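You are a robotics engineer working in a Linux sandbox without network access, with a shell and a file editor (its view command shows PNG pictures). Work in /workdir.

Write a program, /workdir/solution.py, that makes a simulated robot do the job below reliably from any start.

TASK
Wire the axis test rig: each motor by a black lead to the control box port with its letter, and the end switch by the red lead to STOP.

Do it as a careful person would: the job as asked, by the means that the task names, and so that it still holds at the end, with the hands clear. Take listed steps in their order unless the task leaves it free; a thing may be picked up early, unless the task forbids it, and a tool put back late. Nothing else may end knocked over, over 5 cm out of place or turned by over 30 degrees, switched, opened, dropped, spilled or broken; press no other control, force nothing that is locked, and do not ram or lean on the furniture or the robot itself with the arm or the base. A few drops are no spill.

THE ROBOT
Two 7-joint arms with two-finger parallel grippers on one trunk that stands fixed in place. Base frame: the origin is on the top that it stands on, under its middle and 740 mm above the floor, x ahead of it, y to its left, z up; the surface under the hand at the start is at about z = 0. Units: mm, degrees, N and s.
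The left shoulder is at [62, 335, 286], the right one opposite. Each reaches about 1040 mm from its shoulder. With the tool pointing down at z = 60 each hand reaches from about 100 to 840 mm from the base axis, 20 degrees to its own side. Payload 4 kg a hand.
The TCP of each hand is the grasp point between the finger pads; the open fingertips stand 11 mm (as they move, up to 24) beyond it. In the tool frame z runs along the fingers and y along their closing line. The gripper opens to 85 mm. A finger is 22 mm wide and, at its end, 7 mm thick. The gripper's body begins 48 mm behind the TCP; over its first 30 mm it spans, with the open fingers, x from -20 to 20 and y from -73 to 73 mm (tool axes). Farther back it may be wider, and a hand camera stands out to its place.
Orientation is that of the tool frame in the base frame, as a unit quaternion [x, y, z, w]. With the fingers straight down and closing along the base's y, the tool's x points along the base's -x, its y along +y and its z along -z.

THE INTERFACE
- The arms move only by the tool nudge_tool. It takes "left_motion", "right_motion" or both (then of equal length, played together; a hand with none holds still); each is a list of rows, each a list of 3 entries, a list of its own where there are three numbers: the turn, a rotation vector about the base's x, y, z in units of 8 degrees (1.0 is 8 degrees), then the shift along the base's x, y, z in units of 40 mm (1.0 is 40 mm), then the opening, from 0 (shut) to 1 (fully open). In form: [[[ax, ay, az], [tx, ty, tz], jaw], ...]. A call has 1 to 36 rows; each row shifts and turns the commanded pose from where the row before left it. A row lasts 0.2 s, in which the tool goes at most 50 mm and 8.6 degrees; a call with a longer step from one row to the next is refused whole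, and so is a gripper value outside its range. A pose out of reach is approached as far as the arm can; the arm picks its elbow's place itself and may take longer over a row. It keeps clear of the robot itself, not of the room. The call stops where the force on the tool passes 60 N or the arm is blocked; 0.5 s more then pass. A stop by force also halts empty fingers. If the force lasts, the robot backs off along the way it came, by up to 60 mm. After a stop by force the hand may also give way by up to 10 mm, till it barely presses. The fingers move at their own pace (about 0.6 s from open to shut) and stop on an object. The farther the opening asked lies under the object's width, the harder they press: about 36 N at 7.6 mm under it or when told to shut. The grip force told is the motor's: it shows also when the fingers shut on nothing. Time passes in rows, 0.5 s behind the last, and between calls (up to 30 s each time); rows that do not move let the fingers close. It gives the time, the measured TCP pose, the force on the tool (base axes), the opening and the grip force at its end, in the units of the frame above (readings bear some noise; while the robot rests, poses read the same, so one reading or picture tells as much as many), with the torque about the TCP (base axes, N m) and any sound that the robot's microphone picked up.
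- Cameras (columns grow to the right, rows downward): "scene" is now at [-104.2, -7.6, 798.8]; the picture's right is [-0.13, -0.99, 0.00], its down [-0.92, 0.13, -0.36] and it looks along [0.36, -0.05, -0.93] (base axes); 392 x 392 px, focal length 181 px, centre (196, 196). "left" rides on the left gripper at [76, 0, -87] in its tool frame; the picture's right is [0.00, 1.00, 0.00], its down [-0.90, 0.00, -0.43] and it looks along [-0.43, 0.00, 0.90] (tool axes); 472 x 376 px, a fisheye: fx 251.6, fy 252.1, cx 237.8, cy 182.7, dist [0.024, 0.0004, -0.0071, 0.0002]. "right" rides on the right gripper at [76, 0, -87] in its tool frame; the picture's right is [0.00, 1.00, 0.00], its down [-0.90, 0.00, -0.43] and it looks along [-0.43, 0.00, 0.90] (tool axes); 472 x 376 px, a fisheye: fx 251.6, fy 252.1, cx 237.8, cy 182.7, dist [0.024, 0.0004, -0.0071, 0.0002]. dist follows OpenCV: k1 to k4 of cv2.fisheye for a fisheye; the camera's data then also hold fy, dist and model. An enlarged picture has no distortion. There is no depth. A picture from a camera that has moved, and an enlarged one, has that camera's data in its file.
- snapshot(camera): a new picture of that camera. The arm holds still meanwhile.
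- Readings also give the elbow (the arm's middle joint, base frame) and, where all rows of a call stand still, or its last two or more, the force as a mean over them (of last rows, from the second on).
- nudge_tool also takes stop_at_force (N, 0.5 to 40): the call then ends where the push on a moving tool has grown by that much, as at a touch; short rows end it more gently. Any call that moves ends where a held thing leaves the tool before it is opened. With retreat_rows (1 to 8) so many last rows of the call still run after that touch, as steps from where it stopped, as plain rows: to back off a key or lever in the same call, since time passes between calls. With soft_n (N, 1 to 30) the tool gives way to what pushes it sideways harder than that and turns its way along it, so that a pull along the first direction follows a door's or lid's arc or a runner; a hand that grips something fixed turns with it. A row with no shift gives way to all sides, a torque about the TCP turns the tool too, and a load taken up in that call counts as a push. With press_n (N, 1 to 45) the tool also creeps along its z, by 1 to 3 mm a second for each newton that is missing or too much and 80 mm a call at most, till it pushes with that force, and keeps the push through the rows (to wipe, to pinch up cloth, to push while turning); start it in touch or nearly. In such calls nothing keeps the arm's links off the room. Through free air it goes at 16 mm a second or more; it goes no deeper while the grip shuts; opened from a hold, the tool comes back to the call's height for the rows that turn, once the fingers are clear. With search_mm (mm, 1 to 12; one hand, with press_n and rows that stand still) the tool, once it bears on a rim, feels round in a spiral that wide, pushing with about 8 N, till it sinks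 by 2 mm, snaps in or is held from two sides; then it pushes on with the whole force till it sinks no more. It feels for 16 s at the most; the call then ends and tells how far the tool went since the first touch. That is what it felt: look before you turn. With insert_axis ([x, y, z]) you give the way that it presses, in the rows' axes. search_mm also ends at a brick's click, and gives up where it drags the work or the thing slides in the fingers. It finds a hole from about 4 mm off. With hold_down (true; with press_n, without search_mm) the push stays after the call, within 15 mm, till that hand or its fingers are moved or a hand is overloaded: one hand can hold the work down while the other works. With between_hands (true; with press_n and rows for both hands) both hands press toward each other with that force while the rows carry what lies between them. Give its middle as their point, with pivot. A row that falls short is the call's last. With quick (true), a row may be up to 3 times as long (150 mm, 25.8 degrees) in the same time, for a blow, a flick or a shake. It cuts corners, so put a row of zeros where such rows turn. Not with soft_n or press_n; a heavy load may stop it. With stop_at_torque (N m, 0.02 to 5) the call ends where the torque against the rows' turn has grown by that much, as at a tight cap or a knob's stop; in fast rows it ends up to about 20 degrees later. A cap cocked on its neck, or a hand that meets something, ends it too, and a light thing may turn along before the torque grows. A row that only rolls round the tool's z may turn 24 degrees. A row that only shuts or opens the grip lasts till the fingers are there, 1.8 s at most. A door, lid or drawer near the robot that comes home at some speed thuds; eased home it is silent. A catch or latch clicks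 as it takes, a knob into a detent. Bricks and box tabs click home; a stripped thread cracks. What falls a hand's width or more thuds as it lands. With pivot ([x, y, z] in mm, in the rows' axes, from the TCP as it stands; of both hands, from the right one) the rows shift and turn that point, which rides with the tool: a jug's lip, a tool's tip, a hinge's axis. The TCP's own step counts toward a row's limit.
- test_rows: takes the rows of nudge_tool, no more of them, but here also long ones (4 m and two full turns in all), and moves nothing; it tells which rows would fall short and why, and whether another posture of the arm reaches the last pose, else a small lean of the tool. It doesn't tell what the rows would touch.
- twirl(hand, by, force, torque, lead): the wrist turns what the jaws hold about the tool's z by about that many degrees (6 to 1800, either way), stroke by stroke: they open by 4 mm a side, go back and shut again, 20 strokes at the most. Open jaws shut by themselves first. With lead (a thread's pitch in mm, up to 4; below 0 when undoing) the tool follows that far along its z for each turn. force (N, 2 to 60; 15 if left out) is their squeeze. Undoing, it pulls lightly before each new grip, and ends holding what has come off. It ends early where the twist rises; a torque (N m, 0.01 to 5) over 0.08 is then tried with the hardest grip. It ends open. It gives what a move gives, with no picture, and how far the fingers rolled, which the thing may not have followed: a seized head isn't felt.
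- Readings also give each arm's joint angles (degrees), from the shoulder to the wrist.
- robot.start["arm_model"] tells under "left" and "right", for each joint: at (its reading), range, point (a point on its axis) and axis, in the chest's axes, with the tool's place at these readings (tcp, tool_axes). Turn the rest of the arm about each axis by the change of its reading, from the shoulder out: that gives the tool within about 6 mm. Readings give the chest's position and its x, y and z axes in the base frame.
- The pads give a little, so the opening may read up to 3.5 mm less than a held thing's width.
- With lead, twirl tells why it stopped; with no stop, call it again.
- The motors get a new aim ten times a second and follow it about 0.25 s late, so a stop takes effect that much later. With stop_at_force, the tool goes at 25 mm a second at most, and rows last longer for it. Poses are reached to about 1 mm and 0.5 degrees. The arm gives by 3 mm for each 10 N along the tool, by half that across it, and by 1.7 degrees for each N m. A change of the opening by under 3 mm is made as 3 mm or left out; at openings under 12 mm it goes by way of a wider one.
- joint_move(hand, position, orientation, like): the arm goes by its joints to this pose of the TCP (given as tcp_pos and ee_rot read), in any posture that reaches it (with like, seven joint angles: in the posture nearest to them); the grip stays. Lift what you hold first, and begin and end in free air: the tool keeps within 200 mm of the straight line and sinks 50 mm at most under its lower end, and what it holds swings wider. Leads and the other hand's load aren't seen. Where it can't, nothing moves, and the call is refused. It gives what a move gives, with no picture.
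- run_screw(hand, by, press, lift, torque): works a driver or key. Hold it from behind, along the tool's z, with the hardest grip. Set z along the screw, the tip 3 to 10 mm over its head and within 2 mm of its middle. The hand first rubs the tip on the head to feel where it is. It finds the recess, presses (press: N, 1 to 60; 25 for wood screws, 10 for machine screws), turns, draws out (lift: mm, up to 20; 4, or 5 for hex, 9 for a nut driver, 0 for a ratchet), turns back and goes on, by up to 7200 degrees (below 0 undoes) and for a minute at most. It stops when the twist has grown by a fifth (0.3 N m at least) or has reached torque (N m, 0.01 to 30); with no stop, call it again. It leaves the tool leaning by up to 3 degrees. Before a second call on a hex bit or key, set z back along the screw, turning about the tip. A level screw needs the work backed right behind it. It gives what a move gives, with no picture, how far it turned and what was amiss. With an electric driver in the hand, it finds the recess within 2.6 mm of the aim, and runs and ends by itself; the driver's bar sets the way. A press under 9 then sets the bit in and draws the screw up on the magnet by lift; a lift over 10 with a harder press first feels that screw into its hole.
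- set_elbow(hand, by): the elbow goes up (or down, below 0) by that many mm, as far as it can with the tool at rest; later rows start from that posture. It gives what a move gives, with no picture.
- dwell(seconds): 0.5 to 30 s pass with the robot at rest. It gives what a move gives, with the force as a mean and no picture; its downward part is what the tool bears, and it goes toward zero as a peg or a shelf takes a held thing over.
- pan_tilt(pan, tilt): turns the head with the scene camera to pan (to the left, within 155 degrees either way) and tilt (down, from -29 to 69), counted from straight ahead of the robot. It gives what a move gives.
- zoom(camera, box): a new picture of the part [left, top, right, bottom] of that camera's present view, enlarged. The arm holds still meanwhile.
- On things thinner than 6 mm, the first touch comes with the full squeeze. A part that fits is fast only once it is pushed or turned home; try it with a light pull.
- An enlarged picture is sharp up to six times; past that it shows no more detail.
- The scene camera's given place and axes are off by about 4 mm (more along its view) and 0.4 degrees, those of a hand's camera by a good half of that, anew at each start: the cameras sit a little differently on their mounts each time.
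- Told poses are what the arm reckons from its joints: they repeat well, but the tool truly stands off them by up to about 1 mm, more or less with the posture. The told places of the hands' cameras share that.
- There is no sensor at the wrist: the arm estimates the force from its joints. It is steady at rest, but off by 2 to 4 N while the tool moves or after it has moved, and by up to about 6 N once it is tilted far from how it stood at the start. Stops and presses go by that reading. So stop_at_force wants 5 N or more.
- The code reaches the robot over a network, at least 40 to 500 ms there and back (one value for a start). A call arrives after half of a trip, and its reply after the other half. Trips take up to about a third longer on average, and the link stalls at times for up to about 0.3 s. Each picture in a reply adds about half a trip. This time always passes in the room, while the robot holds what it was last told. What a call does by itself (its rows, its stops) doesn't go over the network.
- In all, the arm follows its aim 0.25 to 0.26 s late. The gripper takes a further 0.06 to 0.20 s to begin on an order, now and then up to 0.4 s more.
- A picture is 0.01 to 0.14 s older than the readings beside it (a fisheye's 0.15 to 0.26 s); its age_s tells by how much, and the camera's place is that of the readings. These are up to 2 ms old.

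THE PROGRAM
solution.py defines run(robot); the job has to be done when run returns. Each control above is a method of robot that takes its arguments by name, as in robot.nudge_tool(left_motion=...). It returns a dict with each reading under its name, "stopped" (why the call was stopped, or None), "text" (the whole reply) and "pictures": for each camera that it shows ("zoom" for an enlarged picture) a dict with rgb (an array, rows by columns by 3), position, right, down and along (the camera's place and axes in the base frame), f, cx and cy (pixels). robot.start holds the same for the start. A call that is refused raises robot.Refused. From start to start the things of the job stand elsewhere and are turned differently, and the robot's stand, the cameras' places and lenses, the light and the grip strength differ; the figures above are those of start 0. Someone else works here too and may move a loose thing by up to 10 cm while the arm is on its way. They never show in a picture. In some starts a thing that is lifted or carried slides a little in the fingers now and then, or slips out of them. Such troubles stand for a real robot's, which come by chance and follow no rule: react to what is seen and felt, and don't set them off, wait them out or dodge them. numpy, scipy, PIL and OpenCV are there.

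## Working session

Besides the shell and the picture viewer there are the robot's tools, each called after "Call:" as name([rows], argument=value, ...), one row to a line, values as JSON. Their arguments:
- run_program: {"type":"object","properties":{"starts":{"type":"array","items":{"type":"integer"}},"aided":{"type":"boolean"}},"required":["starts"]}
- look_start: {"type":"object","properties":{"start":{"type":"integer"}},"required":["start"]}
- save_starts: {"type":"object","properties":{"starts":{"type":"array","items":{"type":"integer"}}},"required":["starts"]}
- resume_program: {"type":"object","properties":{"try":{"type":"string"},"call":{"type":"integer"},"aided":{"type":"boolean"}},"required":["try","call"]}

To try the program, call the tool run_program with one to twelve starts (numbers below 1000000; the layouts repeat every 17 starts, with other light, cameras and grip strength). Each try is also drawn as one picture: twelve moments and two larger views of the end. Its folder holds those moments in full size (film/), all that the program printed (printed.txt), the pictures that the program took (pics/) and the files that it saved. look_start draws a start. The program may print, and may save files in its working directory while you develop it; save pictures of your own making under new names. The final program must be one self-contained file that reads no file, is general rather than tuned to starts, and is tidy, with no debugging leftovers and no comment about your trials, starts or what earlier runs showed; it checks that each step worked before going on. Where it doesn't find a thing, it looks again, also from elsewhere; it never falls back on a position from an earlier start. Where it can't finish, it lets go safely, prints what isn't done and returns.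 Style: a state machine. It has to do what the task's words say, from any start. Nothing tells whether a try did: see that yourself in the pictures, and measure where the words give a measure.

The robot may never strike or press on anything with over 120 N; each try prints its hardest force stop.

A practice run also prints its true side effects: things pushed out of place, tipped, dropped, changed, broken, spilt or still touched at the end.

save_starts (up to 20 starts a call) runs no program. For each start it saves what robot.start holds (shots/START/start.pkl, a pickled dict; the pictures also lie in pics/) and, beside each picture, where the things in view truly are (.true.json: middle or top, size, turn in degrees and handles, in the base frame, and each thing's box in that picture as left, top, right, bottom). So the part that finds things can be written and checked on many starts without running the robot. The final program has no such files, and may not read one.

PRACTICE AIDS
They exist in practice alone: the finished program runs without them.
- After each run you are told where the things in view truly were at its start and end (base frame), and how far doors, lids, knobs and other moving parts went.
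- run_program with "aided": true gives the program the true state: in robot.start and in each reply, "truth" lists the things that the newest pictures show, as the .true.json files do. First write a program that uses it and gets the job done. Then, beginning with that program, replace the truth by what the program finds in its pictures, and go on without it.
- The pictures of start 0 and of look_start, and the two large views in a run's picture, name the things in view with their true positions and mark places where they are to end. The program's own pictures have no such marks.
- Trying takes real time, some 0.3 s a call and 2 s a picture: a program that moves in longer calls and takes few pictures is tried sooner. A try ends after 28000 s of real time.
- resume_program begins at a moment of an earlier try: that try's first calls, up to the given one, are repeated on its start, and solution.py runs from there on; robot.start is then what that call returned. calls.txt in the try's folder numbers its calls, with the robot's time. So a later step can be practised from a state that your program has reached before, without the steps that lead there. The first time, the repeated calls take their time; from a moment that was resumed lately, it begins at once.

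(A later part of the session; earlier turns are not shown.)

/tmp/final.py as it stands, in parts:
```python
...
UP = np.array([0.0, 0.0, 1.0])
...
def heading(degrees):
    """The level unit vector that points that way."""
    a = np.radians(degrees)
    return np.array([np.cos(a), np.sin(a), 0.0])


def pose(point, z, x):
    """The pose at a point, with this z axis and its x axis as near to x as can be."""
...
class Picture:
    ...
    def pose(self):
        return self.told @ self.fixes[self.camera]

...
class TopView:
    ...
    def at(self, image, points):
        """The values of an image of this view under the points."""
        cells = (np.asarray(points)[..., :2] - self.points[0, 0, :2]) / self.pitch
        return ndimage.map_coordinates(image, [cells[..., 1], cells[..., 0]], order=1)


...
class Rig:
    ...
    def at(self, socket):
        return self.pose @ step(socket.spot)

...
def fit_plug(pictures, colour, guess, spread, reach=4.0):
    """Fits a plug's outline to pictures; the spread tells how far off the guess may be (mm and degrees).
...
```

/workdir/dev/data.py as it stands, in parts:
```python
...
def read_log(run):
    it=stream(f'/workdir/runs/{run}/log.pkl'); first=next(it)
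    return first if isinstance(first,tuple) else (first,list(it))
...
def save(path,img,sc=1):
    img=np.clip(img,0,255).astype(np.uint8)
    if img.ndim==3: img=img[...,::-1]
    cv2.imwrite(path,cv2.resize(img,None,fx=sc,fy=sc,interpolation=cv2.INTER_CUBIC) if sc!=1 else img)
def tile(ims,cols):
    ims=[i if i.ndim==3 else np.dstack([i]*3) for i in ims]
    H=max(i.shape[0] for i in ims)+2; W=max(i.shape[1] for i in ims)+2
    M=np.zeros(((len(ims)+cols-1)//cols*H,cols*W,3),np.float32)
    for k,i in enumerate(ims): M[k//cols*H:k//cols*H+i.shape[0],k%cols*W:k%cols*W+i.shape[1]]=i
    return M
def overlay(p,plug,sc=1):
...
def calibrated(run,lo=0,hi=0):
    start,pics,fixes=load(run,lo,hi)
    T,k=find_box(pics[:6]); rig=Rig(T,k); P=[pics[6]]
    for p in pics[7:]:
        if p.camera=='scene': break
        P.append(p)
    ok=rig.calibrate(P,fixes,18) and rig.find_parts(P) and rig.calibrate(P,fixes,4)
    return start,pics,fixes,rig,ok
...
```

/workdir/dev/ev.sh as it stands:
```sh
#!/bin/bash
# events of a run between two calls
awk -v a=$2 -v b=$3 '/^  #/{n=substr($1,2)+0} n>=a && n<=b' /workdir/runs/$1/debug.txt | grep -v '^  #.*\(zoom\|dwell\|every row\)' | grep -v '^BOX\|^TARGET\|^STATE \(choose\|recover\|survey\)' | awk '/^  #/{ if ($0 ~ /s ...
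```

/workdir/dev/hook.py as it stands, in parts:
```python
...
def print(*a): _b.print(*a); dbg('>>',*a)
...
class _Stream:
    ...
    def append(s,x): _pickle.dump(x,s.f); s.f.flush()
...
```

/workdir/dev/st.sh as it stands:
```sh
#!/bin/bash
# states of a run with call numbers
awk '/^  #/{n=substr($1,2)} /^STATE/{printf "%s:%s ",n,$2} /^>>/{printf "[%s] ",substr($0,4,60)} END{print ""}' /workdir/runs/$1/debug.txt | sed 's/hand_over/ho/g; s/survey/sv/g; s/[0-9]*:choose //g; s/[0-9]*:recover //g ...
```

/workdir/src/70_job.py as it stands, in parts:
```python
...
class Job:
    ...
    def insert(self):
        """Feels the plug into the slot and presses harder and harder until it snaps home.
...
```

View /workdir/runs/034_start103/film.png

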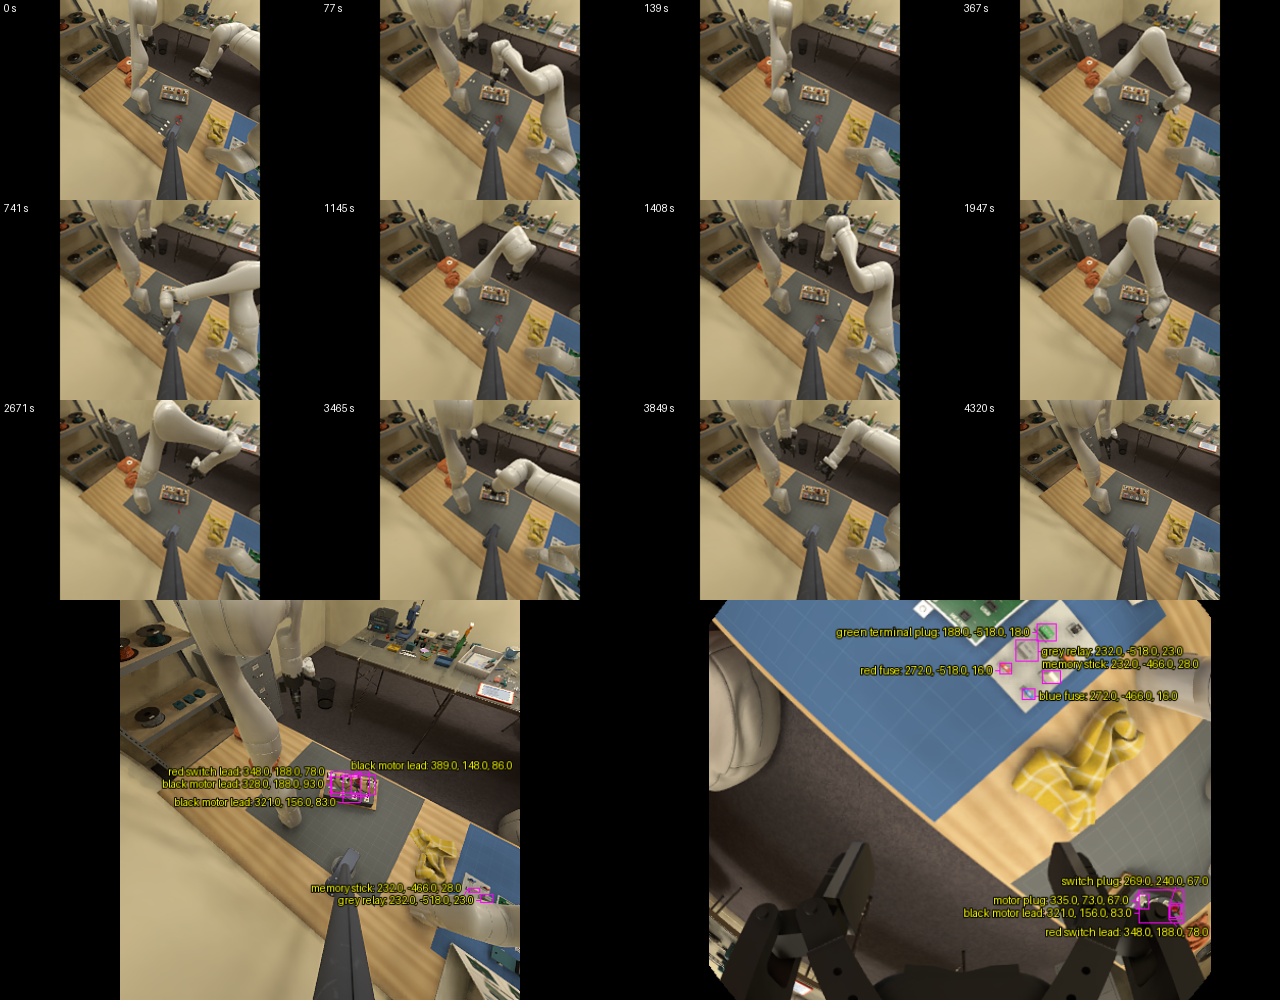

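View /workdir/dev/a.png

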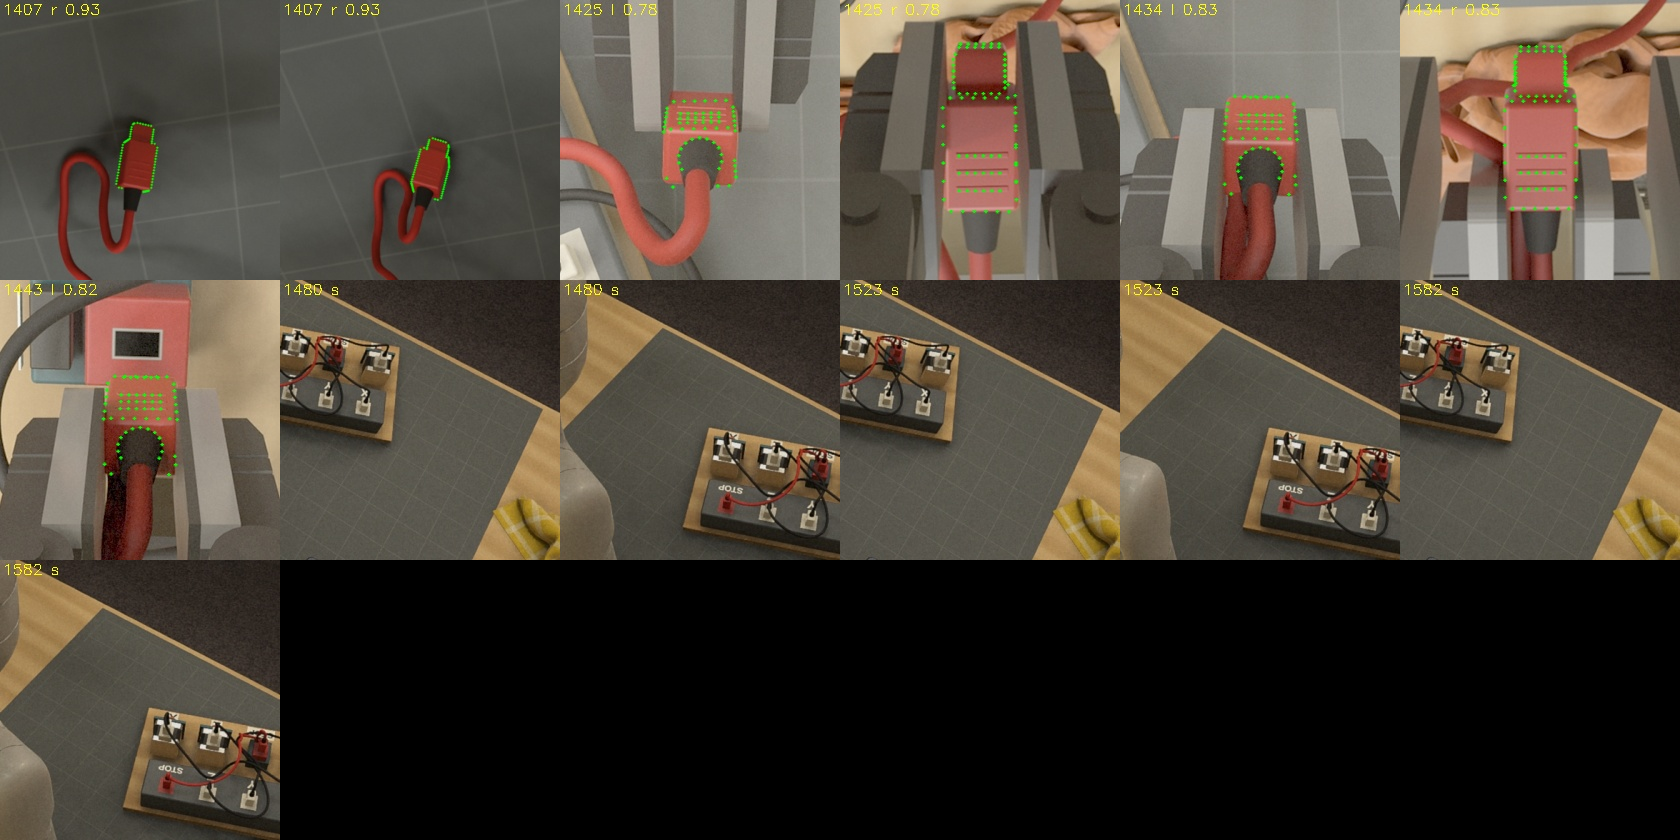

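```bash
cd /workdir; dev/ev.sh 034_start103 1480 1975 200 | grep -v '^STATE'; ls runs/034_start103/pics | tail -5; cat dev/data.py; cat dev/hook.py
```

```text
PLUGS []
PLUGS []
STRAYS [(([395.6, 170.6, 75.3]), 0.46)]
>> find_none: no red plug is to be had
PLUGS []
PLUGS []
STRAYS [(([423.5, 169.3, 34.3]), 0.56)]
 #1564 nudge l {'stop_at_force': 5} t3375.7 p[422.3, 168.8, 56.5] F[-3.6, -1.2, 5.3] w42.0 q[33, 34, 14, 116, -15, 32, 141] ['stopped in row 21 (left hand): the force on the tool changed by as muc']
GRAB [423.5 169.3 34.3] [ 0.6 -0.3 -0.8] -1.6533784920442613 [421.9 170.7 60.6] 28.5
>> fetch: the fingers missed the stray plug
 #1569 nudge l {'stop_at_force': 9} t3382.2 p[423.7, 168.7, 87.9] F[-2.1, -1.7, -0.1] w28.5 q[34, 30, 14, 114, -13, 37, 139] ['stopped in row 3 (left hand): the held thing left the tool; the comman']
PLUGS []
PLUGS []
STRAYS [(([422.6, 167.9, 32.3]), 0.53), (([368. , 181.6, 89.3]), 0.48)]
GRAB [422.6 167.9 32.3] [ 0.4 -0.8 -0.4] -0.3283457208638264 [421.6 166.8 52.4] 36.9
>> fetch: the fingers missed the stray plug
PLUGS []
PLUGS []
STRAYS [(([423.2, 173.4, 32.3]), 0.5), (([401.6, 170.6, 75.3]), 0.52), (([365.2, 180.4, 86.3]), 0.5)]
 #1677 nudge l {'stop_at_force': 5} t3644.9 p[401.8, 170.0, 95.7] F[-2.5, -1.5, 5.4] w30.0 q[8, 30, -24, 116, 19, 38, 122] ['stopped in row 7 (left hand): the force on the tool changed by as much']
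GRAB [401.6 170.6 75.3] [-0.9 -0.2 0.4] 0.6666666666666666 [404.1 163.5 101. ] 6.3
>> fetch: the fingers missed the stray plug
PLUGS []
PLUGS []
STRAYS [(([395.1, 189.8, 75.3]), 0.48), (([365.3, 177.3, 93.3]), 0.52), (([422.8, 155.9, 11.3]), 0.49)]
GRAB [365.3 177.3 93.3] [ 0.6 0.6 -0.4] 0.6666666666666665 [365.1 178.9 108.6] 3.6
>> fetch: the fingers missed the stray plug
PLUGS []
PLUGS []
STRAYS [(([366.9, 178.3, 91.3]), 0.51), (([392.4, 188.6, 78.3]), 0.53), (([422.8, 155.9, 15.3]), 0.52), (([407.5, 162.8, 50.3]), 0.55)]
 #1788 nudge l {'stop_at_force': 5} t3900.7 p[407.3, 163.4, 77.5] F[-3.8, -3.2, 4.8] w30.3 q[8, 33, -24, 116, 22, 36, 73] ['stopped in row 16 (left hand): the force on the tool changed by as muc']
GRAB [407.5 162.8 50.3] [-0.5 -0.9 0. ] -0.8784793578067548 [406.7 163.9 80.3] 16.5
 #1791 nudge l {'stop_at_force': 9} t3904.8 p[406.9, 163.9, 80.1] F[-1.2, -3.3, 2.7] w16.5 q[8, 33, -24, 116, 22, 36, 73] ['stopped in row 3 (left hand): the force on the tool changed by as much']
>> fetch: what the fingers have grabbed does not come up
PLUGS []
PLUGS []
STRAYS [(([369.4, 180.6, 89.3]), 0.51), (([399.3, 184. , 69.3]), 0.39), (([422.8, 158.9, 12.3]), 0.48), (([407.5, 162.8, 50.3]), 0.53)]
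GRAB [407.5 162.8 50.3] [-0.5 -0.9 0. ] -0.7826020743658355 [403.6 161.5 67.1] 26.1
 #1847 nudge r {'stop_at_force': 9} t4039.9 p[403.6, 160.9, 67.4] F[1.3, -1.8, 0.3] w25.5 q[55, 52, 1, 69, -1, 58, -127] ['stopped in row 4 (right hand): the force on the tool changed by as muc']
>> fetch: what the fingers have grabbed does not come up
PLUGS []
PLUGS []
STRAYS [(([374. , 184.6, 83.3]), 0.58), (([422.8, 155.9, 12.3]), 0.48), (([407.5, 162.8, 50.3]), 0.5)]
GRAB [374. 184.6 83.3] [-0.6 -0.6 0.4] 0.9297465346653697 [374.8 183.6 101.8] 3.3
>> fetch: the fingers missed the stray plug
PLUGS []
PLUGS []
STRAYS [(([368.1, 178.5, 91.3]), 0.43), (([399.6, 182.8, 65.3]), 0.42), (([407.5, 162.8, 46.3]), 0.51)]
 #1958 nudge l {'stop_at_force': 5} t4294.0 p[407.6, 162.8, 66.5] F[-2.6, -0.4, 3.3] w36.0 q[15, 33, -15, 116, 15, 33, 65] ['stopped in row 17 (left hand): the force on the tool changed by as muc']
GRAB [407.5 162.8 46.3] [-0.5 -0.9 0. ] -1.7191892889489293 [405.8 163.1 69.9] 32.4
>> fetch: the fingers missed the stray plug
>> Not done: 1 plugs are not in their sockets.
>> cpu 330.6 calls 1975 MB 464
976_zoom.png
979_zoom.json
979_zoom.png
986_zoom.json
986_zoom.png
import pickle, glob, time, sys
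exec(''.join(open(f).read() for f in sorted(glob.glob('/workdir/src/*.py'))))
np.set_printoptions(precision=2,suppress=True,linewidth=200)
class FakeMover(Mover):
    def __init__(s, now): s.now=now
    def balls(s,h): return FakeMover.arms[h].balls(s.joints(h))
def stream(path):
    with open(path,'rb') as f:
        while True:
            try: yield pickle.load(f)
            except (EOFError,pickle.UnpicklingError): return
def read_log(run):
    it=stream(f'/workdir/runs/{run}/log.pkl'); first=next(it)
    return first if isinstance(first,tuple) else (first,list(it))
def read_fits(run):
    xs=list(stream(f'/workdir/runs/{run}/fits.pkl'))
    return xs[0] if xs and isinstance(xs[0],list) else xs
def load(run,lo=0,hi=1500):
    start,log=read_log(run)
    fixes={c:np.eye(4) for c in('scene','left','right')}
    pics=[]; now=start
    FakeMover.arms={h:Arm(start['arm_model'][h],np.array(start['chest position'])) for h in HANDS}
    for n,(name,k,r) in enumerate(log,1):
        if isinstance(r,str): continue
        if 'left_tcp_pos' in r: now=r
        if name=='zoom' and (n<60 or lo<=n<=hi):
            m=FakeMover(now); p=Picture(k['camera'],r['pictures']['zoom'],fixes,m); p.raw=r['pictures']['zoom']
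            p.n=n; p.truth=r.get('truth'); p.m=m; p.box=k['box']
            pics.append(p)
    return start,pics,fixes
def save(path,img,sc=1):
    img=np.clip(img,0,255).astype(np.uint8)
    if img.ndim==3: img=img[...,::-1]
    cv2.imwrite(path,cv2.resize(img,None,fx=sc,fy=sc,interpolation=cv2.INTER_CUBIC) if sc!=1 else img)
def tile(ims,cols):
    ims=[i if i.ndim==3 else np.dstack([i]*3) for i in ims]
    H=max(i.shape[0] for i in ims)+2; W=max(i.shape[1] for i in ims)+2
    M=np.zeros(((len(ims)+cols-1)//cols*H,cols*W,3),np.float32)
    for k,i in enumerate(ims): M[k//cols*H:k//cols*H+i.shape[0],k%cols*W:k%cols*W+i.shape[1]]=i
    return M
def overlay(p,plug,sc=1):
    im=np.clip(p.rgb,0,255).astype(np.uint8).copy()
    pts,n=outline(p,plug.pose,plug.colour)
    for u in p.project(pts): cv2.circle(im,tuple(np.round(u*16).astype(int)),20,(0,255,0),-1,cv2.LINE_AA,4)
    a=p.project(apply(plug.pose,[[0,0,-29],[0,0,8]]))
    for u in a: cv2.circle(im,tuple(np.round(u*16).astype(int)),40,(0,120,255),-1,cv2.LINE_AA,4)
    c=p.project(plug.middle); r=int(p.f*26/norm(plug.middle-p.eye))
    im=cv2.resize(cv2.getRectSubPix(im,(2*r,2*r),tuple(map(float,c))),(int(200*sc),)*2,interpolation=cv2.INTER_AREA)
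    cv2.putText(im,f'{p.n} {plug.score:.2f}',(2,12),0,.45,(255,255,0),1)
    return im
def load_fits(run,name='fit_held'):
    out=[]
    for nm,n,ps,args,res,truth in read_fits(run):
        if nm!=name: continue
        pics=[]
        for d in ps:
            p=Picture.__new__(Picture); p.camera=d['camera']; p.fixes={p.camera:np.eye(4)}; p.rgb=d['rgb'].astype(np.float32); p.told=d['pose']; p.f=d['f']; p.middle=d['middle']; p.fingers=d['fingers']; p.n=n; pics.append(p)
        out.append((n,pics,args,Plug(*res),truth))
    return out
def true_plug(truth,plug):
    c=apply(plug.pose,(0,0,-10.5)); ts=[t for t in truth if t['name'].endswith('plug')]
    return min(ts,key=lambda t:norm(t['centre']-c)) if ts else None
def wire(p,colour,roll,T,size=270,label=''):
    c=p.project(apply(T,(0,0,-9))); r=p.f*19/norm(apply(T,(0,0,-9))-p.eye); s=size/2/r
    M=np.array([[s,0,size/2-s*c[0]],[0,s,size/2-s*c[1]]])
    im=cv2.warpAffine((np.sqrt(np.clip(p.rgb,0,255)/255)*255).astype(np.uint8),M,(size,size),flags=cv2.INTER_CUBIC)
    sh=HeldShape(colour,roll); spots,along,out,radius,weight,side=sh.lines
    eye=apply(inv(T),p.eye); normal=unit(np.cross(along,spots-eye))
    points=spots+radius*normal*np.clip((normal*out).sum(-1,keepdims=True),-1,1)
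    points[...,2:]+=0.5*(norm(out,axis=1,keepdims=True)==1)*np.sign(eye[...,2:]-spots[:,2:])
    hid=np.any([hidden_by(*so,eye,spots+(radius+.15)*out) for so in sh.solids],axis=0)
    for u in p.project(apply(T,points[~hid])): cv2.circle(im,tuple(np.round((M@np.r_[u,1])*16).astype(int)),18,(0,255,0),-1,cv2.LINE_AA,4)
    cv2.putText(im,label,(2,12),0,.45,(255,255,0),1)
    return im
def calibrated(run,lo=0,hi=0):
    start,pics,fixes=load(run,lo,hi)
    T,k=find_box(pics[:6]); rig=Rig(T,k); P=[pics[6]]
    for p in pics[7:]:
        if p.camera=='scene': break
        P.append(p)
    ok=rig.calibrate(P,fixes,18) and rig.find_parts(P) and rig.calibrate(P,fixes,4)
    return start,pics,fixes,rig,ok
class _R:
    class Refused(Exception): pass
    def __init__(s,start): s.start=start
    def test_rows(s,**k): return {'text':'every row is in reach'}
def mover_at(run,n):
    start,log=read_log(run)
    m=Mover(_R(start)); m.now=[start,*[r for name,k,r in log[:n] if not isinstance(r,str) and 'left_tcp_pos' in r]][-1]
    truth=[start.get('truth'),*[r['truth'] for name,k,r in log[:n] if not isinstance(r,str) and 'truth' in r]][-1]
    return m,truth

# ======== development hook (not part of the final program)
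import builtins as _b
_dbg=open('debug.txt','w',buffering=1)
def dbg(*a): _b.print(*a,file=_dbg)
def print(*a): _b.print(*a); dbg('>>',*a)
import pickle as _pickle, time as _time, traceback as _tb
class _Stream:
    def __init__(s,name): s.f=open(name,'wb')
    def append(s,x): _pickle.dump(x,s.f); s.f.flush()
class _Rec:
    def __init__(s, robot):
        s._r=robot; s.Refused=robot.Refused; s.start=robot.start; s.log=_Stream('log.pkl'); s.log.append(robot.start); s.n=0; s.truth=robot.start.get('truth')
    def __getattr__(s, name):
        def call(**k):
            s.n+=1; t0=_time.process_time()
            try: r=getattr(s._r,name)(**k)
            except s.Refused as e:
                s.log.append((name,k,str(e))); dbg(f'  #{s.n} {name} REFUSED {e}'); raise
            s.log.append((name,k,r)); s.truth=r.get('truth',s.truth)
            h='left' if 'left_motion' in k or k.get('hand')=='left' else 'right'
            if name=='test_rows': dbg(f'  #{s.n} test {h} {r["text"][:170]}')
            elif 'time' in r:
                ex=[l[:150] for l in r['text'].split('\n') if not l.startswith(('left_','right_','chest','head','time')) and 'allow a turn' not in l]; ex=[l[:70] if l.startswith('stopped') else l for l in ex]
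                o={a:b for a,b in k.items() if a in('press_n','search_mm','stop_at_force')}
                dbg(f"  #{s.n} {name[:5]} {h[0]} {o or ''} t{r['time']} p{r[h+'_tcp_pos']} F{r[h+'_force']} w{r[h+'_gripper_width']} q{[round(x) for x in r[h+'_joint angles']]} {ex or ''}")
            else: dbg(f"  #{s.n} {name} {k.get('camera')}")
            return r
        return call
_shown=[]
def show(pictures,plug=None):
    for p in pictures:
        im=np.clip(p.rgb,0,255).astype(np.uint8).copy()
        if plug is not None:
            try:
                for u in p.project(outline(p,plug.pose,plug.colour)[0]): cv2.circle(im,tuple(np.round(u*16).astype(int)),22,(0,255,0),-1,cv2.LINE_AA,4)
            except Exception: pass
        im=cv2.resize(im,(280,280),interpolation=cv2.INTER_AREA)
        cv2.putText(im,f'{_REC[0].n} {p.camera[0]} '+(f'{plug.score:.2f}' if plug else ''),(2,14),0,.5,(255,255,0),1)
        cv2.imwrite(f'v{len(_shown):03d}_{_REC[0].n}.jpg',im[...,::-1]); _shown.append(1)
def show_held(pictures,grip,T,score):
    for p in pictures:
        size=280; c=p.project(apply(T,(0,0,-9))); r=p.f*26/norm(apply(T,(0,0,-9))-p.eye); s=size/2/r
        M=np.array([[s,0,size/2-s*c[0]],[0,s,size/2-s*c[1]]])
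        im=cv2.warpAffine((np.sqrt(np.clip(p.rgb,0,255)/255)*255).astype(np.uint8),M,(size,size),flags=cv2.INTER_CUBIC)
        sh=HeldShape(grip.colour,grip.roll); spots,along,out,radius,weight,side=sh.lines
        eye=apply(inv(T),p.eye); normal=unit(np.cross(along,spots-eye))
        points=spots+radius*normal*np.clip((normal*out).sum(-1,keepdims=True),-1,1)
        hid=np.any([hidden_by(*so,eye,spots+(radius+.15)*out) for so in sh.solids],axis=0)
        for u in p.project(apply(T,points[~hid])): cv2.circle(im,tuple(np.round((M@np.r_[u,1])*16).astype(int)),18,(0,255,0),-1,cv2.LINE_AA,4)
        cv2.putText(im,f'{_REC[0].n} {p.camera[0]} {score:.2f}',(2,14),0,.5,(255,255,0),1)
        cv2.imwrite(f'v{len(_shown):03d}_{_REC[0].n}.jpg',im[...,::-1]); _shown.append(1)
def show_pinches(p,options):
    if p is None: return
    im=np.clip(p.rgb,0,255).astype(np.uint8).copy()
    for k,(w,T) in enumerate(options[::18]):
        a=p.project(apply(T,[[0,-9,FINGERTIP-3],[0,9,FINGERTIP-3]])).round().astype(int)
        cv2.line(im,tuple(a[0].tolist()),tuple(a[1].tolist()),(0,255,0) if k==0 else (255,255,0) if k<4 else (0,120,255),2)
    im=cv2.resize(im,(280,280),interpolation=cv2.INTER_AREA)
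    cv2.putText(im,f'{_REC[0].n} {p.camera[0]}',(2,14),0,.5,(255,255,0),1)
    cv2.imwrite(f'v{len(_shown):03d}_{_REC[0].n}.jpg',im[...,::-1]); _shown.append(1)
_REC=[None]
def dbg_hang(hang,pictures,points):
    show(pictures)
    ts=[np.array(t['centre'])-points[0] for t in (_REC[0].truth or []) if t['name'].endswith('plug')]
    ts=[t for t in ts if t[2]<-25 and norm(t[:2])<150 and t[2]>-345]
    dbg('HANG',hang,'true',ts)
_fits=[None]
def _spy(name):
    fn=globals()[name]
    def call(*a):
        r=fn(*a)
        if name=='fit_held' and a[4]!=SLID: return r
        ps=[dict(camera=p.camera,rgb=p.rgb.astype(np.uint8),pose=p.pose,f=p.f,middle=p.middle,fingers=p.fingers) for p in a[0]]
        _fits[0].append((name,_REC[0].n,ps,[x if not isinstance(x,list) else [(q.colour,q.pose,q.score) for q in x] for x in a[1:]],(r.colour,r.pose,r.score) if isinstance(r,Plug) else (a[1],*r),_REC[0].truth))
        return r
    globals()[name]=call
for _n in ('fit_held','measure_plug'): _spy(_n)
_run=run
def run(robot):
    np.set_printoptions(precision=1,suppress=True,linewidth=200)
    rec=_Rec(robot); t0=_time.process_time(); _REC[0]=rec; _fits[0]=_Stream('fits.pkl')
    try: _run(rec)
    except BaseException: print(_tb.format_exc())
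    finally:
        print('cpu',round(_time.process_time()-t0,1),'calls',rec.n,'MB',__import__('resource').getrusage(0).ru_maxrss//1000)
```

```bash
cd /workdir; cat > dev/t40.py <<'E'
exec(open('/workdir/dev/data.py').read())
start,pics,fixes,rig,ok=calibrated('034_start103',1480,1520)
print(ok,[ (s.colour,rig.at(s)[:3,3]) for s in rig.parts])
sw=[s for s in rig.parts if s.colour=='red'][0]
ims=[]
for p in pics:
    if p.n<1480 or p.camera=='scene': continue
    T=rig.at(sw)@pose(0.5*UP,-UP,heading(0))
    pl=fit_plug([p],'red',T,(1,1,0.5,1,1,1),2.5)
    ims.append(overlay(p,pl,2)); print(p.n,pl.score,(inv(T)@pl.pose)[:3,3])
save('/workdir/dev/a.png',tile(ims,4))
E
python dev/t40.py; python - <<'E'
import sys
sys.path.insert(0,'/workdir/dev')
exec(open('/workdir/dev/data.py').read())
s,log=read_log('034_start103')
for n in range(1448,1465):
    name,k,r=log[n-1]
    if 'text' in r: print(n,[l for l in r['text'].split('\n') if not l.startswith(('left_j','left_el','right_','chest','head p','time'))][-6:])
E
```

```text
True [('white', array([341.09, 288.93,  69.02])), ('white', array([421.39,  88.43,  69.68])), ('white', array([367.91, 221.99,  69.18])), ('red', array([404.  , 158.92,  51.38]))]
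1484 0.32857142857142857 [ 0.5   0.79 -0.01]
1488 0.19672131147540983 [ 0.01  0.75 -0.  ]
1492 0.52 [ 0.72 -0.08  0.05]
1496 0.45161290322580644 [0.71 0.22 0.01]
1502 0.17142857142857143 [0.38 0.39 0.  ]
1506 0.5277777777777778 [0.71 0.31 0.05]
1510 0.4857142857142857 [ 0.17  0.32 -0.01]
1514 0.21875 [ 0.03 -0.13  0.02]
1448 ['left_force: [-4.5, 1.5, 3.5]', 'left_torque: [-0.12, -0.06, -0.23]', 'left_gripper_width: 13.2', 'left_gripper_force: 38.7', "left joints allow a turn about the tool's z of: [200.0, -290.0]", "stopped in row 3 (left hand): the force on the tool changed by as much as was asked; the commanded pose now lies on the row's line, as far along as the tool got"]
1449 ['left_force: [-6.7, 1.0, 11.6]', 'left_mean force: [-6.37, 1.3, 11.15]', 'left_torque: [-0.03, -0.11, -0.17]', 'left_gripper_width: 13.2', 'left_gripper_force: 38.4', "left joints allow a turn about the tool's z of: [200.0, -290.0]"]
1450 ['left_force: [-7.0, 1.2, 17.4]', 'left_mean force: [-6.62, 1.26, 17.28]', 'left_torque: [-0.05, 0.0, -0.18]', 'left_gripper_width: 13.2', 'left_gripper_force: 39.2', "left joints allow a turn about the tool's z of: [200.0, -290.0]"]
1451 ['left_force: [-6.3, 1.3, 24.8]', 'left_mean force: [-6.06, 1.78, 24.29]', 'left_torque: [-0.15, -0.09, -0.16]', 'left_gripper_width: 13.2', 'left_gripper_force: 38.4', "left joints allow a turn about the tool's z of: [200.0, -290.0]"]
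1452 ['left_force: [-6.0, 0.2, 24.6]', 'left_mean force: [-5.96, 0.18, 24.63]', 'left_torque: [0.0, -0.09, -0.08]', 'left_gripper_width: 13.2', 'left_gripper_force: 38.3', "left joints allow a turn about the tool's z of: [200.0, -290.0]"]
1453 ['left_force: [-3.3, -1.7, 25.2]', 'left_mean force: [-3.33, -1.81, 25.18]', 'left_torque: [-0.01, -0.09, -0.13]', 'left_gripper_width: 13.2', 'left_gripper_force: 38.7', "left joints allow a turn about the tool's z of: [200.0, -290.0]"]
1454 ['left_force: [-3.5, 1.2, 25.6]', 'left_mean force: [-3.11, 1.11, 24.81]', 'left_torque: [0.39, -0.35, -0.53]', 'left_gripper_width: 13.5', 'left_gripper_force: 39.2', "left joints allow a turn about the tool's z of: [210.0, -280.0]"]
1455 ['left_ee_rot: [0.856, -0.512, 0.071, 0.027]', 'left_force: [1.1, -1.4, 9.5]', 'left_torque: [0.44, -0.34, -0.57]', 'left_gripper_width: 13.5', 'left_gripper_force: 38.4', "left joints allow a turn about the tool's z of: [210.0, -280.0]"]
1456 ['left_ee_rot: [0.856, -0.511, 0.071, 0.026]', 'left_force: [1.6, -1.8, 7.0]', 'left_torque: [0.46, -0.38, -0.54]', 'left_gripper_width: 13.5', 'left_gripper_force: 38.6', "left joints allow a turn about the tool's z of: [210.0, -280.0]"]
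1457 ['left_force: [-3.5, -1.6, 3.2]', 'left_torque: [0.38, -0.21, -0.43]', 'left_gripper_width: 13.5', 'left_gripper_force: 39.1', "left joints allow a turn about the tool's z of: [210.0, -290.0]", "stopped in row 4 (left hand): the force on the tool changed by as much as was asked; the commanded pose now lies on the row's line, as far along as the tool got"]
1458 ['left_force: [-0.3, -1.0, 2.9]', 'left_torque: [0.45, -0.36, -0.23]', 'left_gripper_width: 13.5', 'left_gripper_force: 38.8', "left joints allow a turn about the tool's z of: [200.0, -290.0]", "stopped in row 1 (left hand): the force on the tool changed by as much as was asked; the commanded pose now lies on the row's line, as far along as the tool got"]
1459 ['every row is in reach']
1460 ['left_force: [-2.3, -0.2, 3.5]', 'left_torque: [0.25, -0.36, -0.26]', 'left_gripper_width: 13.2', 'left_gripper_force: 38.6', "left joints allow a turn about the tool's z of: [200.0, -290.0]", "stopped in row 2 (left hand): the force on the tool changed by as much as was asked; the commanded pose now lies on the row's line, as far along as the tool got"]
1461 ['every row is in reach']
1462 ['left_force: [-1.0, -0.7, 2.6]', 'left_torque: [0.21, -0.39, -0.31]', 'left_gripper_width: 13.2', 'left_gripper_force: 38.7', "left joints allow a turn about the tool's z of: [200.0, -290.0]", "stopped in row 3 (left hand): the force on the tool changed by as much as was asked; the commanded pose now lies on the row's line, as far along as the tool got"]
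1463 ['every row is in reach']
1464 ['left_force: [-1.6, 0.5, 2.9]', 'left_torque: [0.08, -0.33, -0.46]', 'left_gripper_width: 13.2', 'left_gripper_force: 39.1', "left joints allow a turn about the tool's z of: [200.0, -290.0]", "stopped in row 2 (left hand): the force on the tool changed by as much as was asked; the commanded pose now lies on the row's line, as far along as the tool got"]
```

View /workdir/dev/a.png

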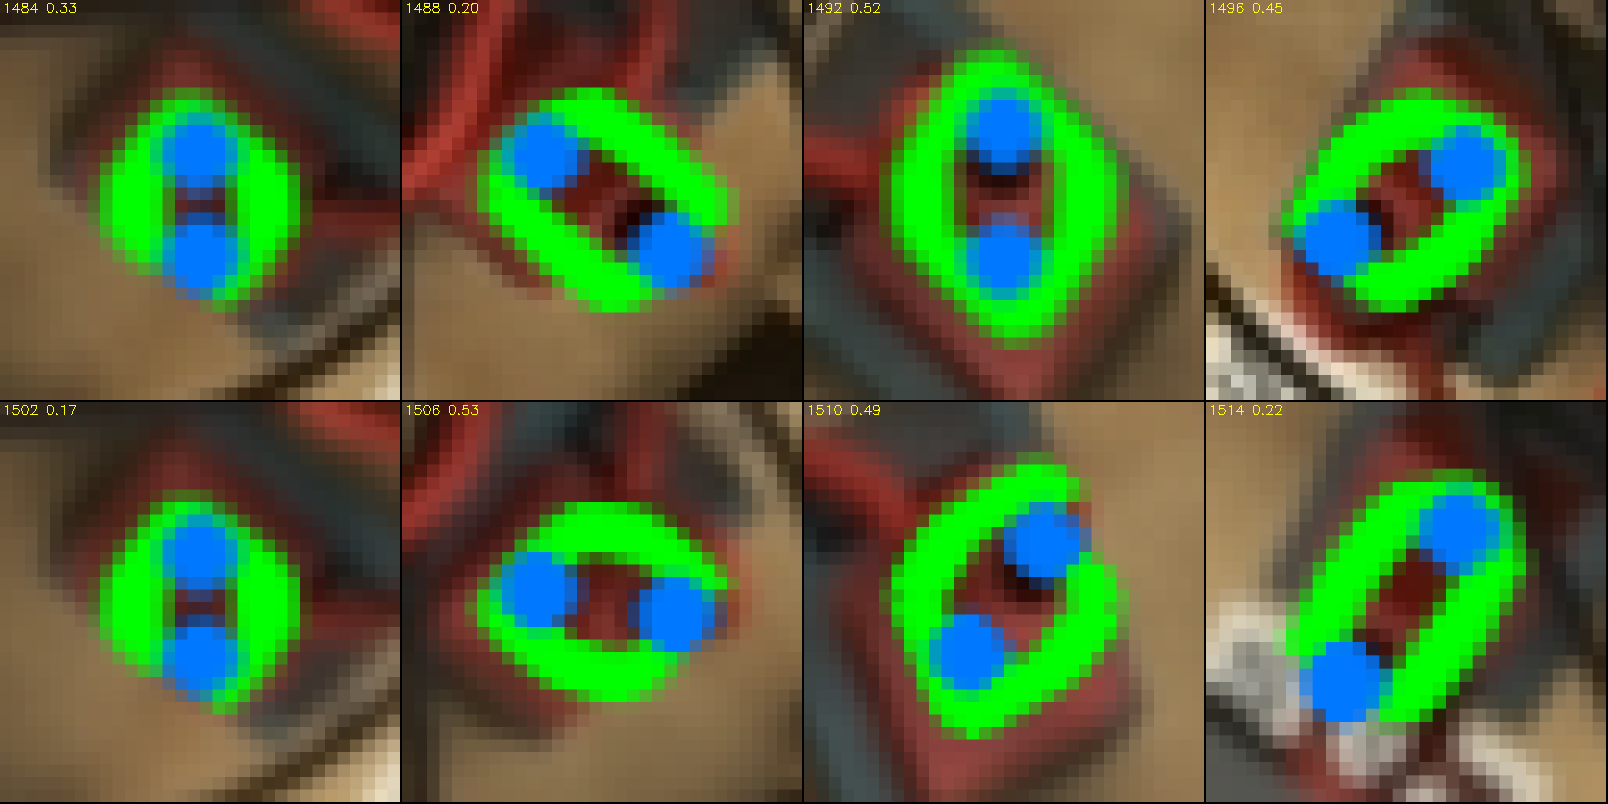

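```bash
cd /workdir; for r in runs/034_start*; do echo "== $r"; awk '/^  #/{n=substr($1,2)} /^TARGET/{t=$0} /^START/{printf "\n%s %s |", n, substr(t,8,22)} /^TOUCH/{printf " T%s", $0} /^PUSH/{printf " (%s,%s%s:%s%s)", $2,$3,($4=="True"?"S":""), gensub(/.* ([-0-9.]+) *\].*/,"\\1",1), ($NF=="True"?" SNAP":"")} /^>> insert/{printf " %s",$0}' $r/debug.txt | sed 's/TTOUCH//; s/  */ /g' | grep -v '(25,0:[-0-9.]* SNAP)$\|(18,0:[-0-9.]* SNAP)$\|(12,0:[-0-9.]* SNAP)$' | cut -c1-260; echo; done; grep -h '^PUSH.*True$' runs/034_start*/debug.txt | awk '{print $2,$3,$4}' | sort | uniq -c
```

```text
== runs/034_start100


== runs/034_start101

639 [90. 67. 56.] [(np.flo | [-0.2 1.2 -6.8] (12,0:-6.7) (18,0S:0.8 SNAP)

== runs/034_start102

186 [ 36. -19. 68.1] [( | [ 0.5 0.4 -5.9] (12,0:-5.5) (18,0:-4.) (25,0:-2.9) (25,3:1.8 SNAP)
270 [-30. 67. 56.] [(np. | [ 0.9 0.7 -7.2] (12,0:-6.7) (18,0S:-3.5) (18,0:-1.9) (25,0:-1.4) (25,3:-1.1) (25,-6:-0.8) (25,9:1.1) (25,-12:3.3) (25,6:4.1) >> insert: the plug does not go in

== runs/034_start103

276 [ 36. -19. 67.9] [( | [-0.4 -0.3 -6.5] (12,0:-5.2) (18,0:-4.8) (25,0:-2.8) (25,3:-2.5) (25,-6:-2.2) (25,9:2.5 SNAP)
1318 [-36.5 -28.2 50.1] [( | [ 4. -0. -6.8] (12,0:-6.8) (18,0S:0.8) (18,0:0.9) (25,0:1.1) (25,3:1.6) (25,-6:3.) (25,9:4.3) >> insert: the plug does not go in
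1447 [-36.6 -28.1 50.4] [( | [ 0.4 0.8 -7. ] (12,0:-5.9) (18,0:-3.8) (25,0:-1.) (25,3:-1.) (25,-6:-0.7) (25,9:5.6) >> insert: the plug does not go in

== runs/034_start104

123 [30. 67. 56.] [(np.flo | [ 0.3 -0.6 -7.5] (12,0:-7.4) (18,0S:-0.1 SNAP)
544 [-108. -18.9 67.9] | [-1.6 -0.8 -9.1] (12,0:-8.8) (18,0S:-7.6) (18,0:-7.5) (25,0:-6.6) (25,3:-6.4) (25,-6:-3.9) (25,9:-2.2 SNAP)
668 [-90. 67. 56.] [(np. | [ 0.7 -1. -7.9] (12,0:-7.6) (18,0S:-0.6 SNAP)
1040 [-36. -28.8 50.7] [( | [ 1.2 -0.4 -5.1] (12,0:-4.2) (18,0:-4.2) (25,0:-4.2) (25,3:-4.) (25,-6:2.2 SNAP)

== runs/034_start105

673 [108.2 -18.9 67.5] [( | [ 0.8 -0.4 -8. ] (12,0:-6.9) (18,0S:-5.2) (18,0:-4.4) (25,0:-3.9) (25,3:-3.2) (25,-6:-2.8) (25,9:-2.2) (25,-12:-1.4) (25,6:-1.2) (32,0:-1.1) (39,0:-0.5) (45,0:6.) >> insert: the plug does not go in
829 [108.2 -18.9 67.5] [( | [ 0.6 0.1 -6.8] (12,0:-6.2) (18,0:-6.) (25,0:-3.7) (25,3:0.5 SNAP)

== runs/034_start106

728 [108. -18.9 68.2] [( | [ 1. -0.5 -6.8] (12,0:-6.6) (18,0:-6.1) (25,0:-4.9) (25,3:-3.3) (25,-6:-2.6) (25,9:-2.) (25,-12:-0.8) (25,6:3.6 SNAP)

== runs/034_start107

327 [-107.9 -18.9 68.1] | [ 1.3 0.2 -7.5] (12,0:-6.5) (18,0:-5.6) (25,0:-2.2) (25,3:-1.9) (25,-6:-1.2) (25,9:1.9) (25,-12:6.3 SNAP)

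== runs/034_start108

488 [-90. 67. 56.] [(np. | [ 0.8 0.8 -3.4] (12,0:-3.3) (18,0:-3.3) (25,0:-3.2) (25,3:-3.1) (25,-6:-3.2) (25,9:-3.) (25,-12:-3.3) (25,6:-3.2) (32,0:-3.1) (39,0:8.3) >> insert: the plug does not go in

== runs/034_start109

701 [108.2 -18.9 67.6] [( | [ 0.4 -0.1 -6.7] (12,0:-6.4) (18,0:-6.4) (25,0:-6.2) (25,3:0.2 SNAP)
856 [-35.9 -29. 50. ] [( | [ 2.8 -0.2 -7.8] (12,0:-7.2) (18,0S:-8.9) (18,0:2.) >> insert: the plug does not go in

== runs/034_start111

124 [30. 67. 56.] [(np.flo | [ 0.1 0. -5.6] (12,0:-5.6) (18,0:-5.6) (25,0:-5.5) (25,3:-5.2) (25,-6:1.5 SNAP)

      7 12 0 False
     30 18 0 False
      3 18 0 True
      1 25 -12 False
      2 25 -6 False
     30 25 0 False
      3 25 3 False
      1 25 6 False
      2 25 9 False
```

```bash
cd /workdir; dev/st.sh 034_start111; echo; dev/st.sh 034_start102; cat dev/probe.sh dev/mkstate.py dev/p_job.py dev/build.sh
```

```text
:find_rig 53:sv 60:me 68:pu 78:pr 81:size_up 88:ho 109:carry 118:aim 121:in 133:rel 137:sv 147:me 155:pu 165:pr 167:ho 188:carry 190:aim 193:in 202:rel 206:sv 216:me 224:pu 234:pr 236:size_up 243:ho 262:carry 272:aim 275:in 282:rel 286:sv 296:me [me: there is no plug where one was seen] 309:sv 316:search 353:fetch 361:lay_down 375:sv 385:me 393:pu 403:pr 405:ho 425:carry 428:aim 431:in 439:rel 443:sv 453:me 461:pu 471:lay_down 481:sv 490:me 498:pu 511:pr 513:size_up 520:ho 541:carry 550:aim 553:in 562:rel 566:sv 576:me 584:pu 594:pr 596:ho [ho: the plug is not to be made out in the fingers] 607:lay_down 617:sv 627:search 659:fetch [fetch: the fingers missed the stray plug] 675:sv 682:search 718:fetch [fetch: the fingers missed the stray plug] 734:sv 741:search 778:me 786:pu [pu: the fingers closed to 0.0 mm, not on the plug alone] 804:sv 811:search 847:fetch [fetch: the fingers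 missed the stray plug] 863:sv 870:search 905:me 914:pu [pu: the fingers closed to 0.0 mm, not on the plug alone] 932:sv 939:search 975:fetch [fetch: the left arm has no posture for this] 975:sv 982:search 1016:me [me: the plug lies awkwardly for this hand] 1029:sv 1036:search 1069:fetch [fetch: the left arm has no posture for this] 1069:sv 1076:search 1113:me 1121:pu [pu: the fingers closed to 0.0 mm, not on the plug alone] 1139:sv 1146:search 1181:fetch [fetch: the left arm has no posture for this] 1181:sv 1188:search 1223:fetch [fetch: the fingers missed the stray plug] 1239:sv 1246:search 1282:fetch [fetch: the fingers missed the stray plug] 1298:sv [Not done: 3 plugs are not in their sockets.] [cpu 258.6 calls 1305 MB 466] 

:find_rig 51:sv 58:me 66:pu 76:pr 78:size_up 85:ho 106:carry 116:aim 119:in 125:rel 129:sv 139:me 147:pu 157:pr 159:ho 179:carry 181:aim 184:in 193:rel 197:sv 207:me 215:pu 225:pr 227:size_up 234:ho 254:carry 264:aim 267:in [in: the plug does not go in] 283:lay_down 294:sv 303:me 311:pu 321:pr 324:size_up 331:ho 352:carry 362:aim 365:in 371:rel 375:sv 385:me 393:pu 403:lay_down 413:sv 423:me 431:pu 441:lay_down 451:sv 460:me 468:pu [pu: the fingers came down on something] 485:sv 492:search 528:me 536:pu [pu: the fingers came down on something] 553:sv 560:search 595:me 603:pu 613:lay_down 623:sv 632:search 667:fetch 667:find_none [find_none: no white plug is to be had] 667:sv 674:search 709:fetch 709:find_none [find_none: no white plug is to be had] 709:sv 716:search 753:fetch [fetch: the fingers missed the stray plug] 768:sv 775:search 811:fetch [fetch: the fingers missed the stray plug] 827:sv 834:search 868:fetch [fetch: the fingers missed the stray plug] 883:sv 890:me 898:pu 908:lay_down [lay_down: there is no place that the left arm can get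 to] 908:lay_down [lay_down: there is no place that the left arm can get to] 908:lay_down [lay_down: there is no place that the left arm can get to] 908:lay_down [lay_down: there is no place that the left arm can get to] 917:sv [Not done: 5 plugs are not in their sockets.] [cpu 179.1 calls 924 MB 467] 
#!/bin/bash
# probe.sh run file : build a solution for resume_program that runs the given snippet with job ready
cd /workdir
python - "$1" "$2" <<'P'
import pickle,sys,glob
start=pickle.load(open(f'runs/{sys.argv[1]}/log.pkl','rb')); start=start[0] if isinstance(start,tuple) else start
lens={c:{k:(v if k!='rgb' else None) for k,v in p.items() if k in('position','right','down','along','f','cx','cy','model','dist','rgb')} for c,p in start['pictures'].items()}
lens={c:{k:(list(map(float,v)) if hasattr(v,'__len__') and not isinstance(v,str) else v) for k,v in p.items()} for c,p in lens.items()}
src=''.join(open(f).read() for f in sorted(glob.glob('src/*.py')))
src+=f'''
_ARM={start['arm_model']!r}
_LENS={lens!r}
def run(robot):
    robot.start['arm_model']=_ARM
    for c in _LENS: _LENS[c]['rgb']=np.zeros((392,392,3) if c=='scene' else (376,472,3))
    robot.start['pictures']=_LENS
    job=Job(robot); mover=job.mover; eyes=job.eyes
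    for h in HANDS: mover.jaw[h]=min(1,mover.width(h)/85) if mover.now[h+'_gripper_force']<10 else 0
    probe(job,mover,eyes)
'''+open(sys.argv[2]).read()+open('dev/hook.py').read()
open('solution.py','w').write(src)
P
# mkstate.py run n : the job's knowledge at call n, for a probe
exec(open('/workdir/dev/data.py').read())
run,n=sys.argv[1],int(sys.argv[2])
start,pics,fixes,rig,ok=calibrated(run)
P0=[pics[6]]
for p in pics[7:]:
    if p.camera=='scene': break
    P0.append(p)
pairs=rig.pairs(P0); S=rig.ports+rig.parts
m,truth=mover_at(run,n)
filled=[any(norm(t['centre']-apply(rig.at(s),(0,0,10)))<8 for t in truth if t['name'].endswith('plug')) for s in S]
print(filled)
pickle.dump(dict(pose=rig.pose,sockets=[(s.colour,s.spot,f) for s,f in zip(S,filled)],pairs=[(S.index(a),S.index(b)) for a,b in pairs],fixes=fixes,
  bare=[{k:v for k,v in vars(p).items() if k in('camera','rgb','told','f','middle','balls','fingers')} for p in P0]),open('/workdir/dev/state.pkl','wb'))
def probe(job,mover,eyes):
    d=_pickle.load(open('/workdir/dev/state.pkl','rb'))
    eyes.fixes.update(d['fixes']); rig=Rig(d['pose'],3); S=[Socket(*s) for s in d['sockets']]
    rig.ports,rig.parts=S[:4],S[4:]; P=[]
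    for v in d['bare']:
        p=Picture.__new__(Picture); vars(p).update(v); p.fixes=eyes.fixes; P.append(p)
    rig.bare=P,rig.pose; job.rig=rig; job.pairs=[(S[a],S[b]) for a,b in d['pairs']]
    mover.things=[rig.body]
    job.pairs=[p for p in job.pairs if p[0].colour=='white']
    real=job.find_rig
    def first():
        job.find_rig=real; return job.survey
    job.find_rig=first
    job.run()
#!/bin/bash
cd /workdir; cat src/*.py dev/hook.py > solution.py; python -c "import solution" && rm -f debug.txt
```

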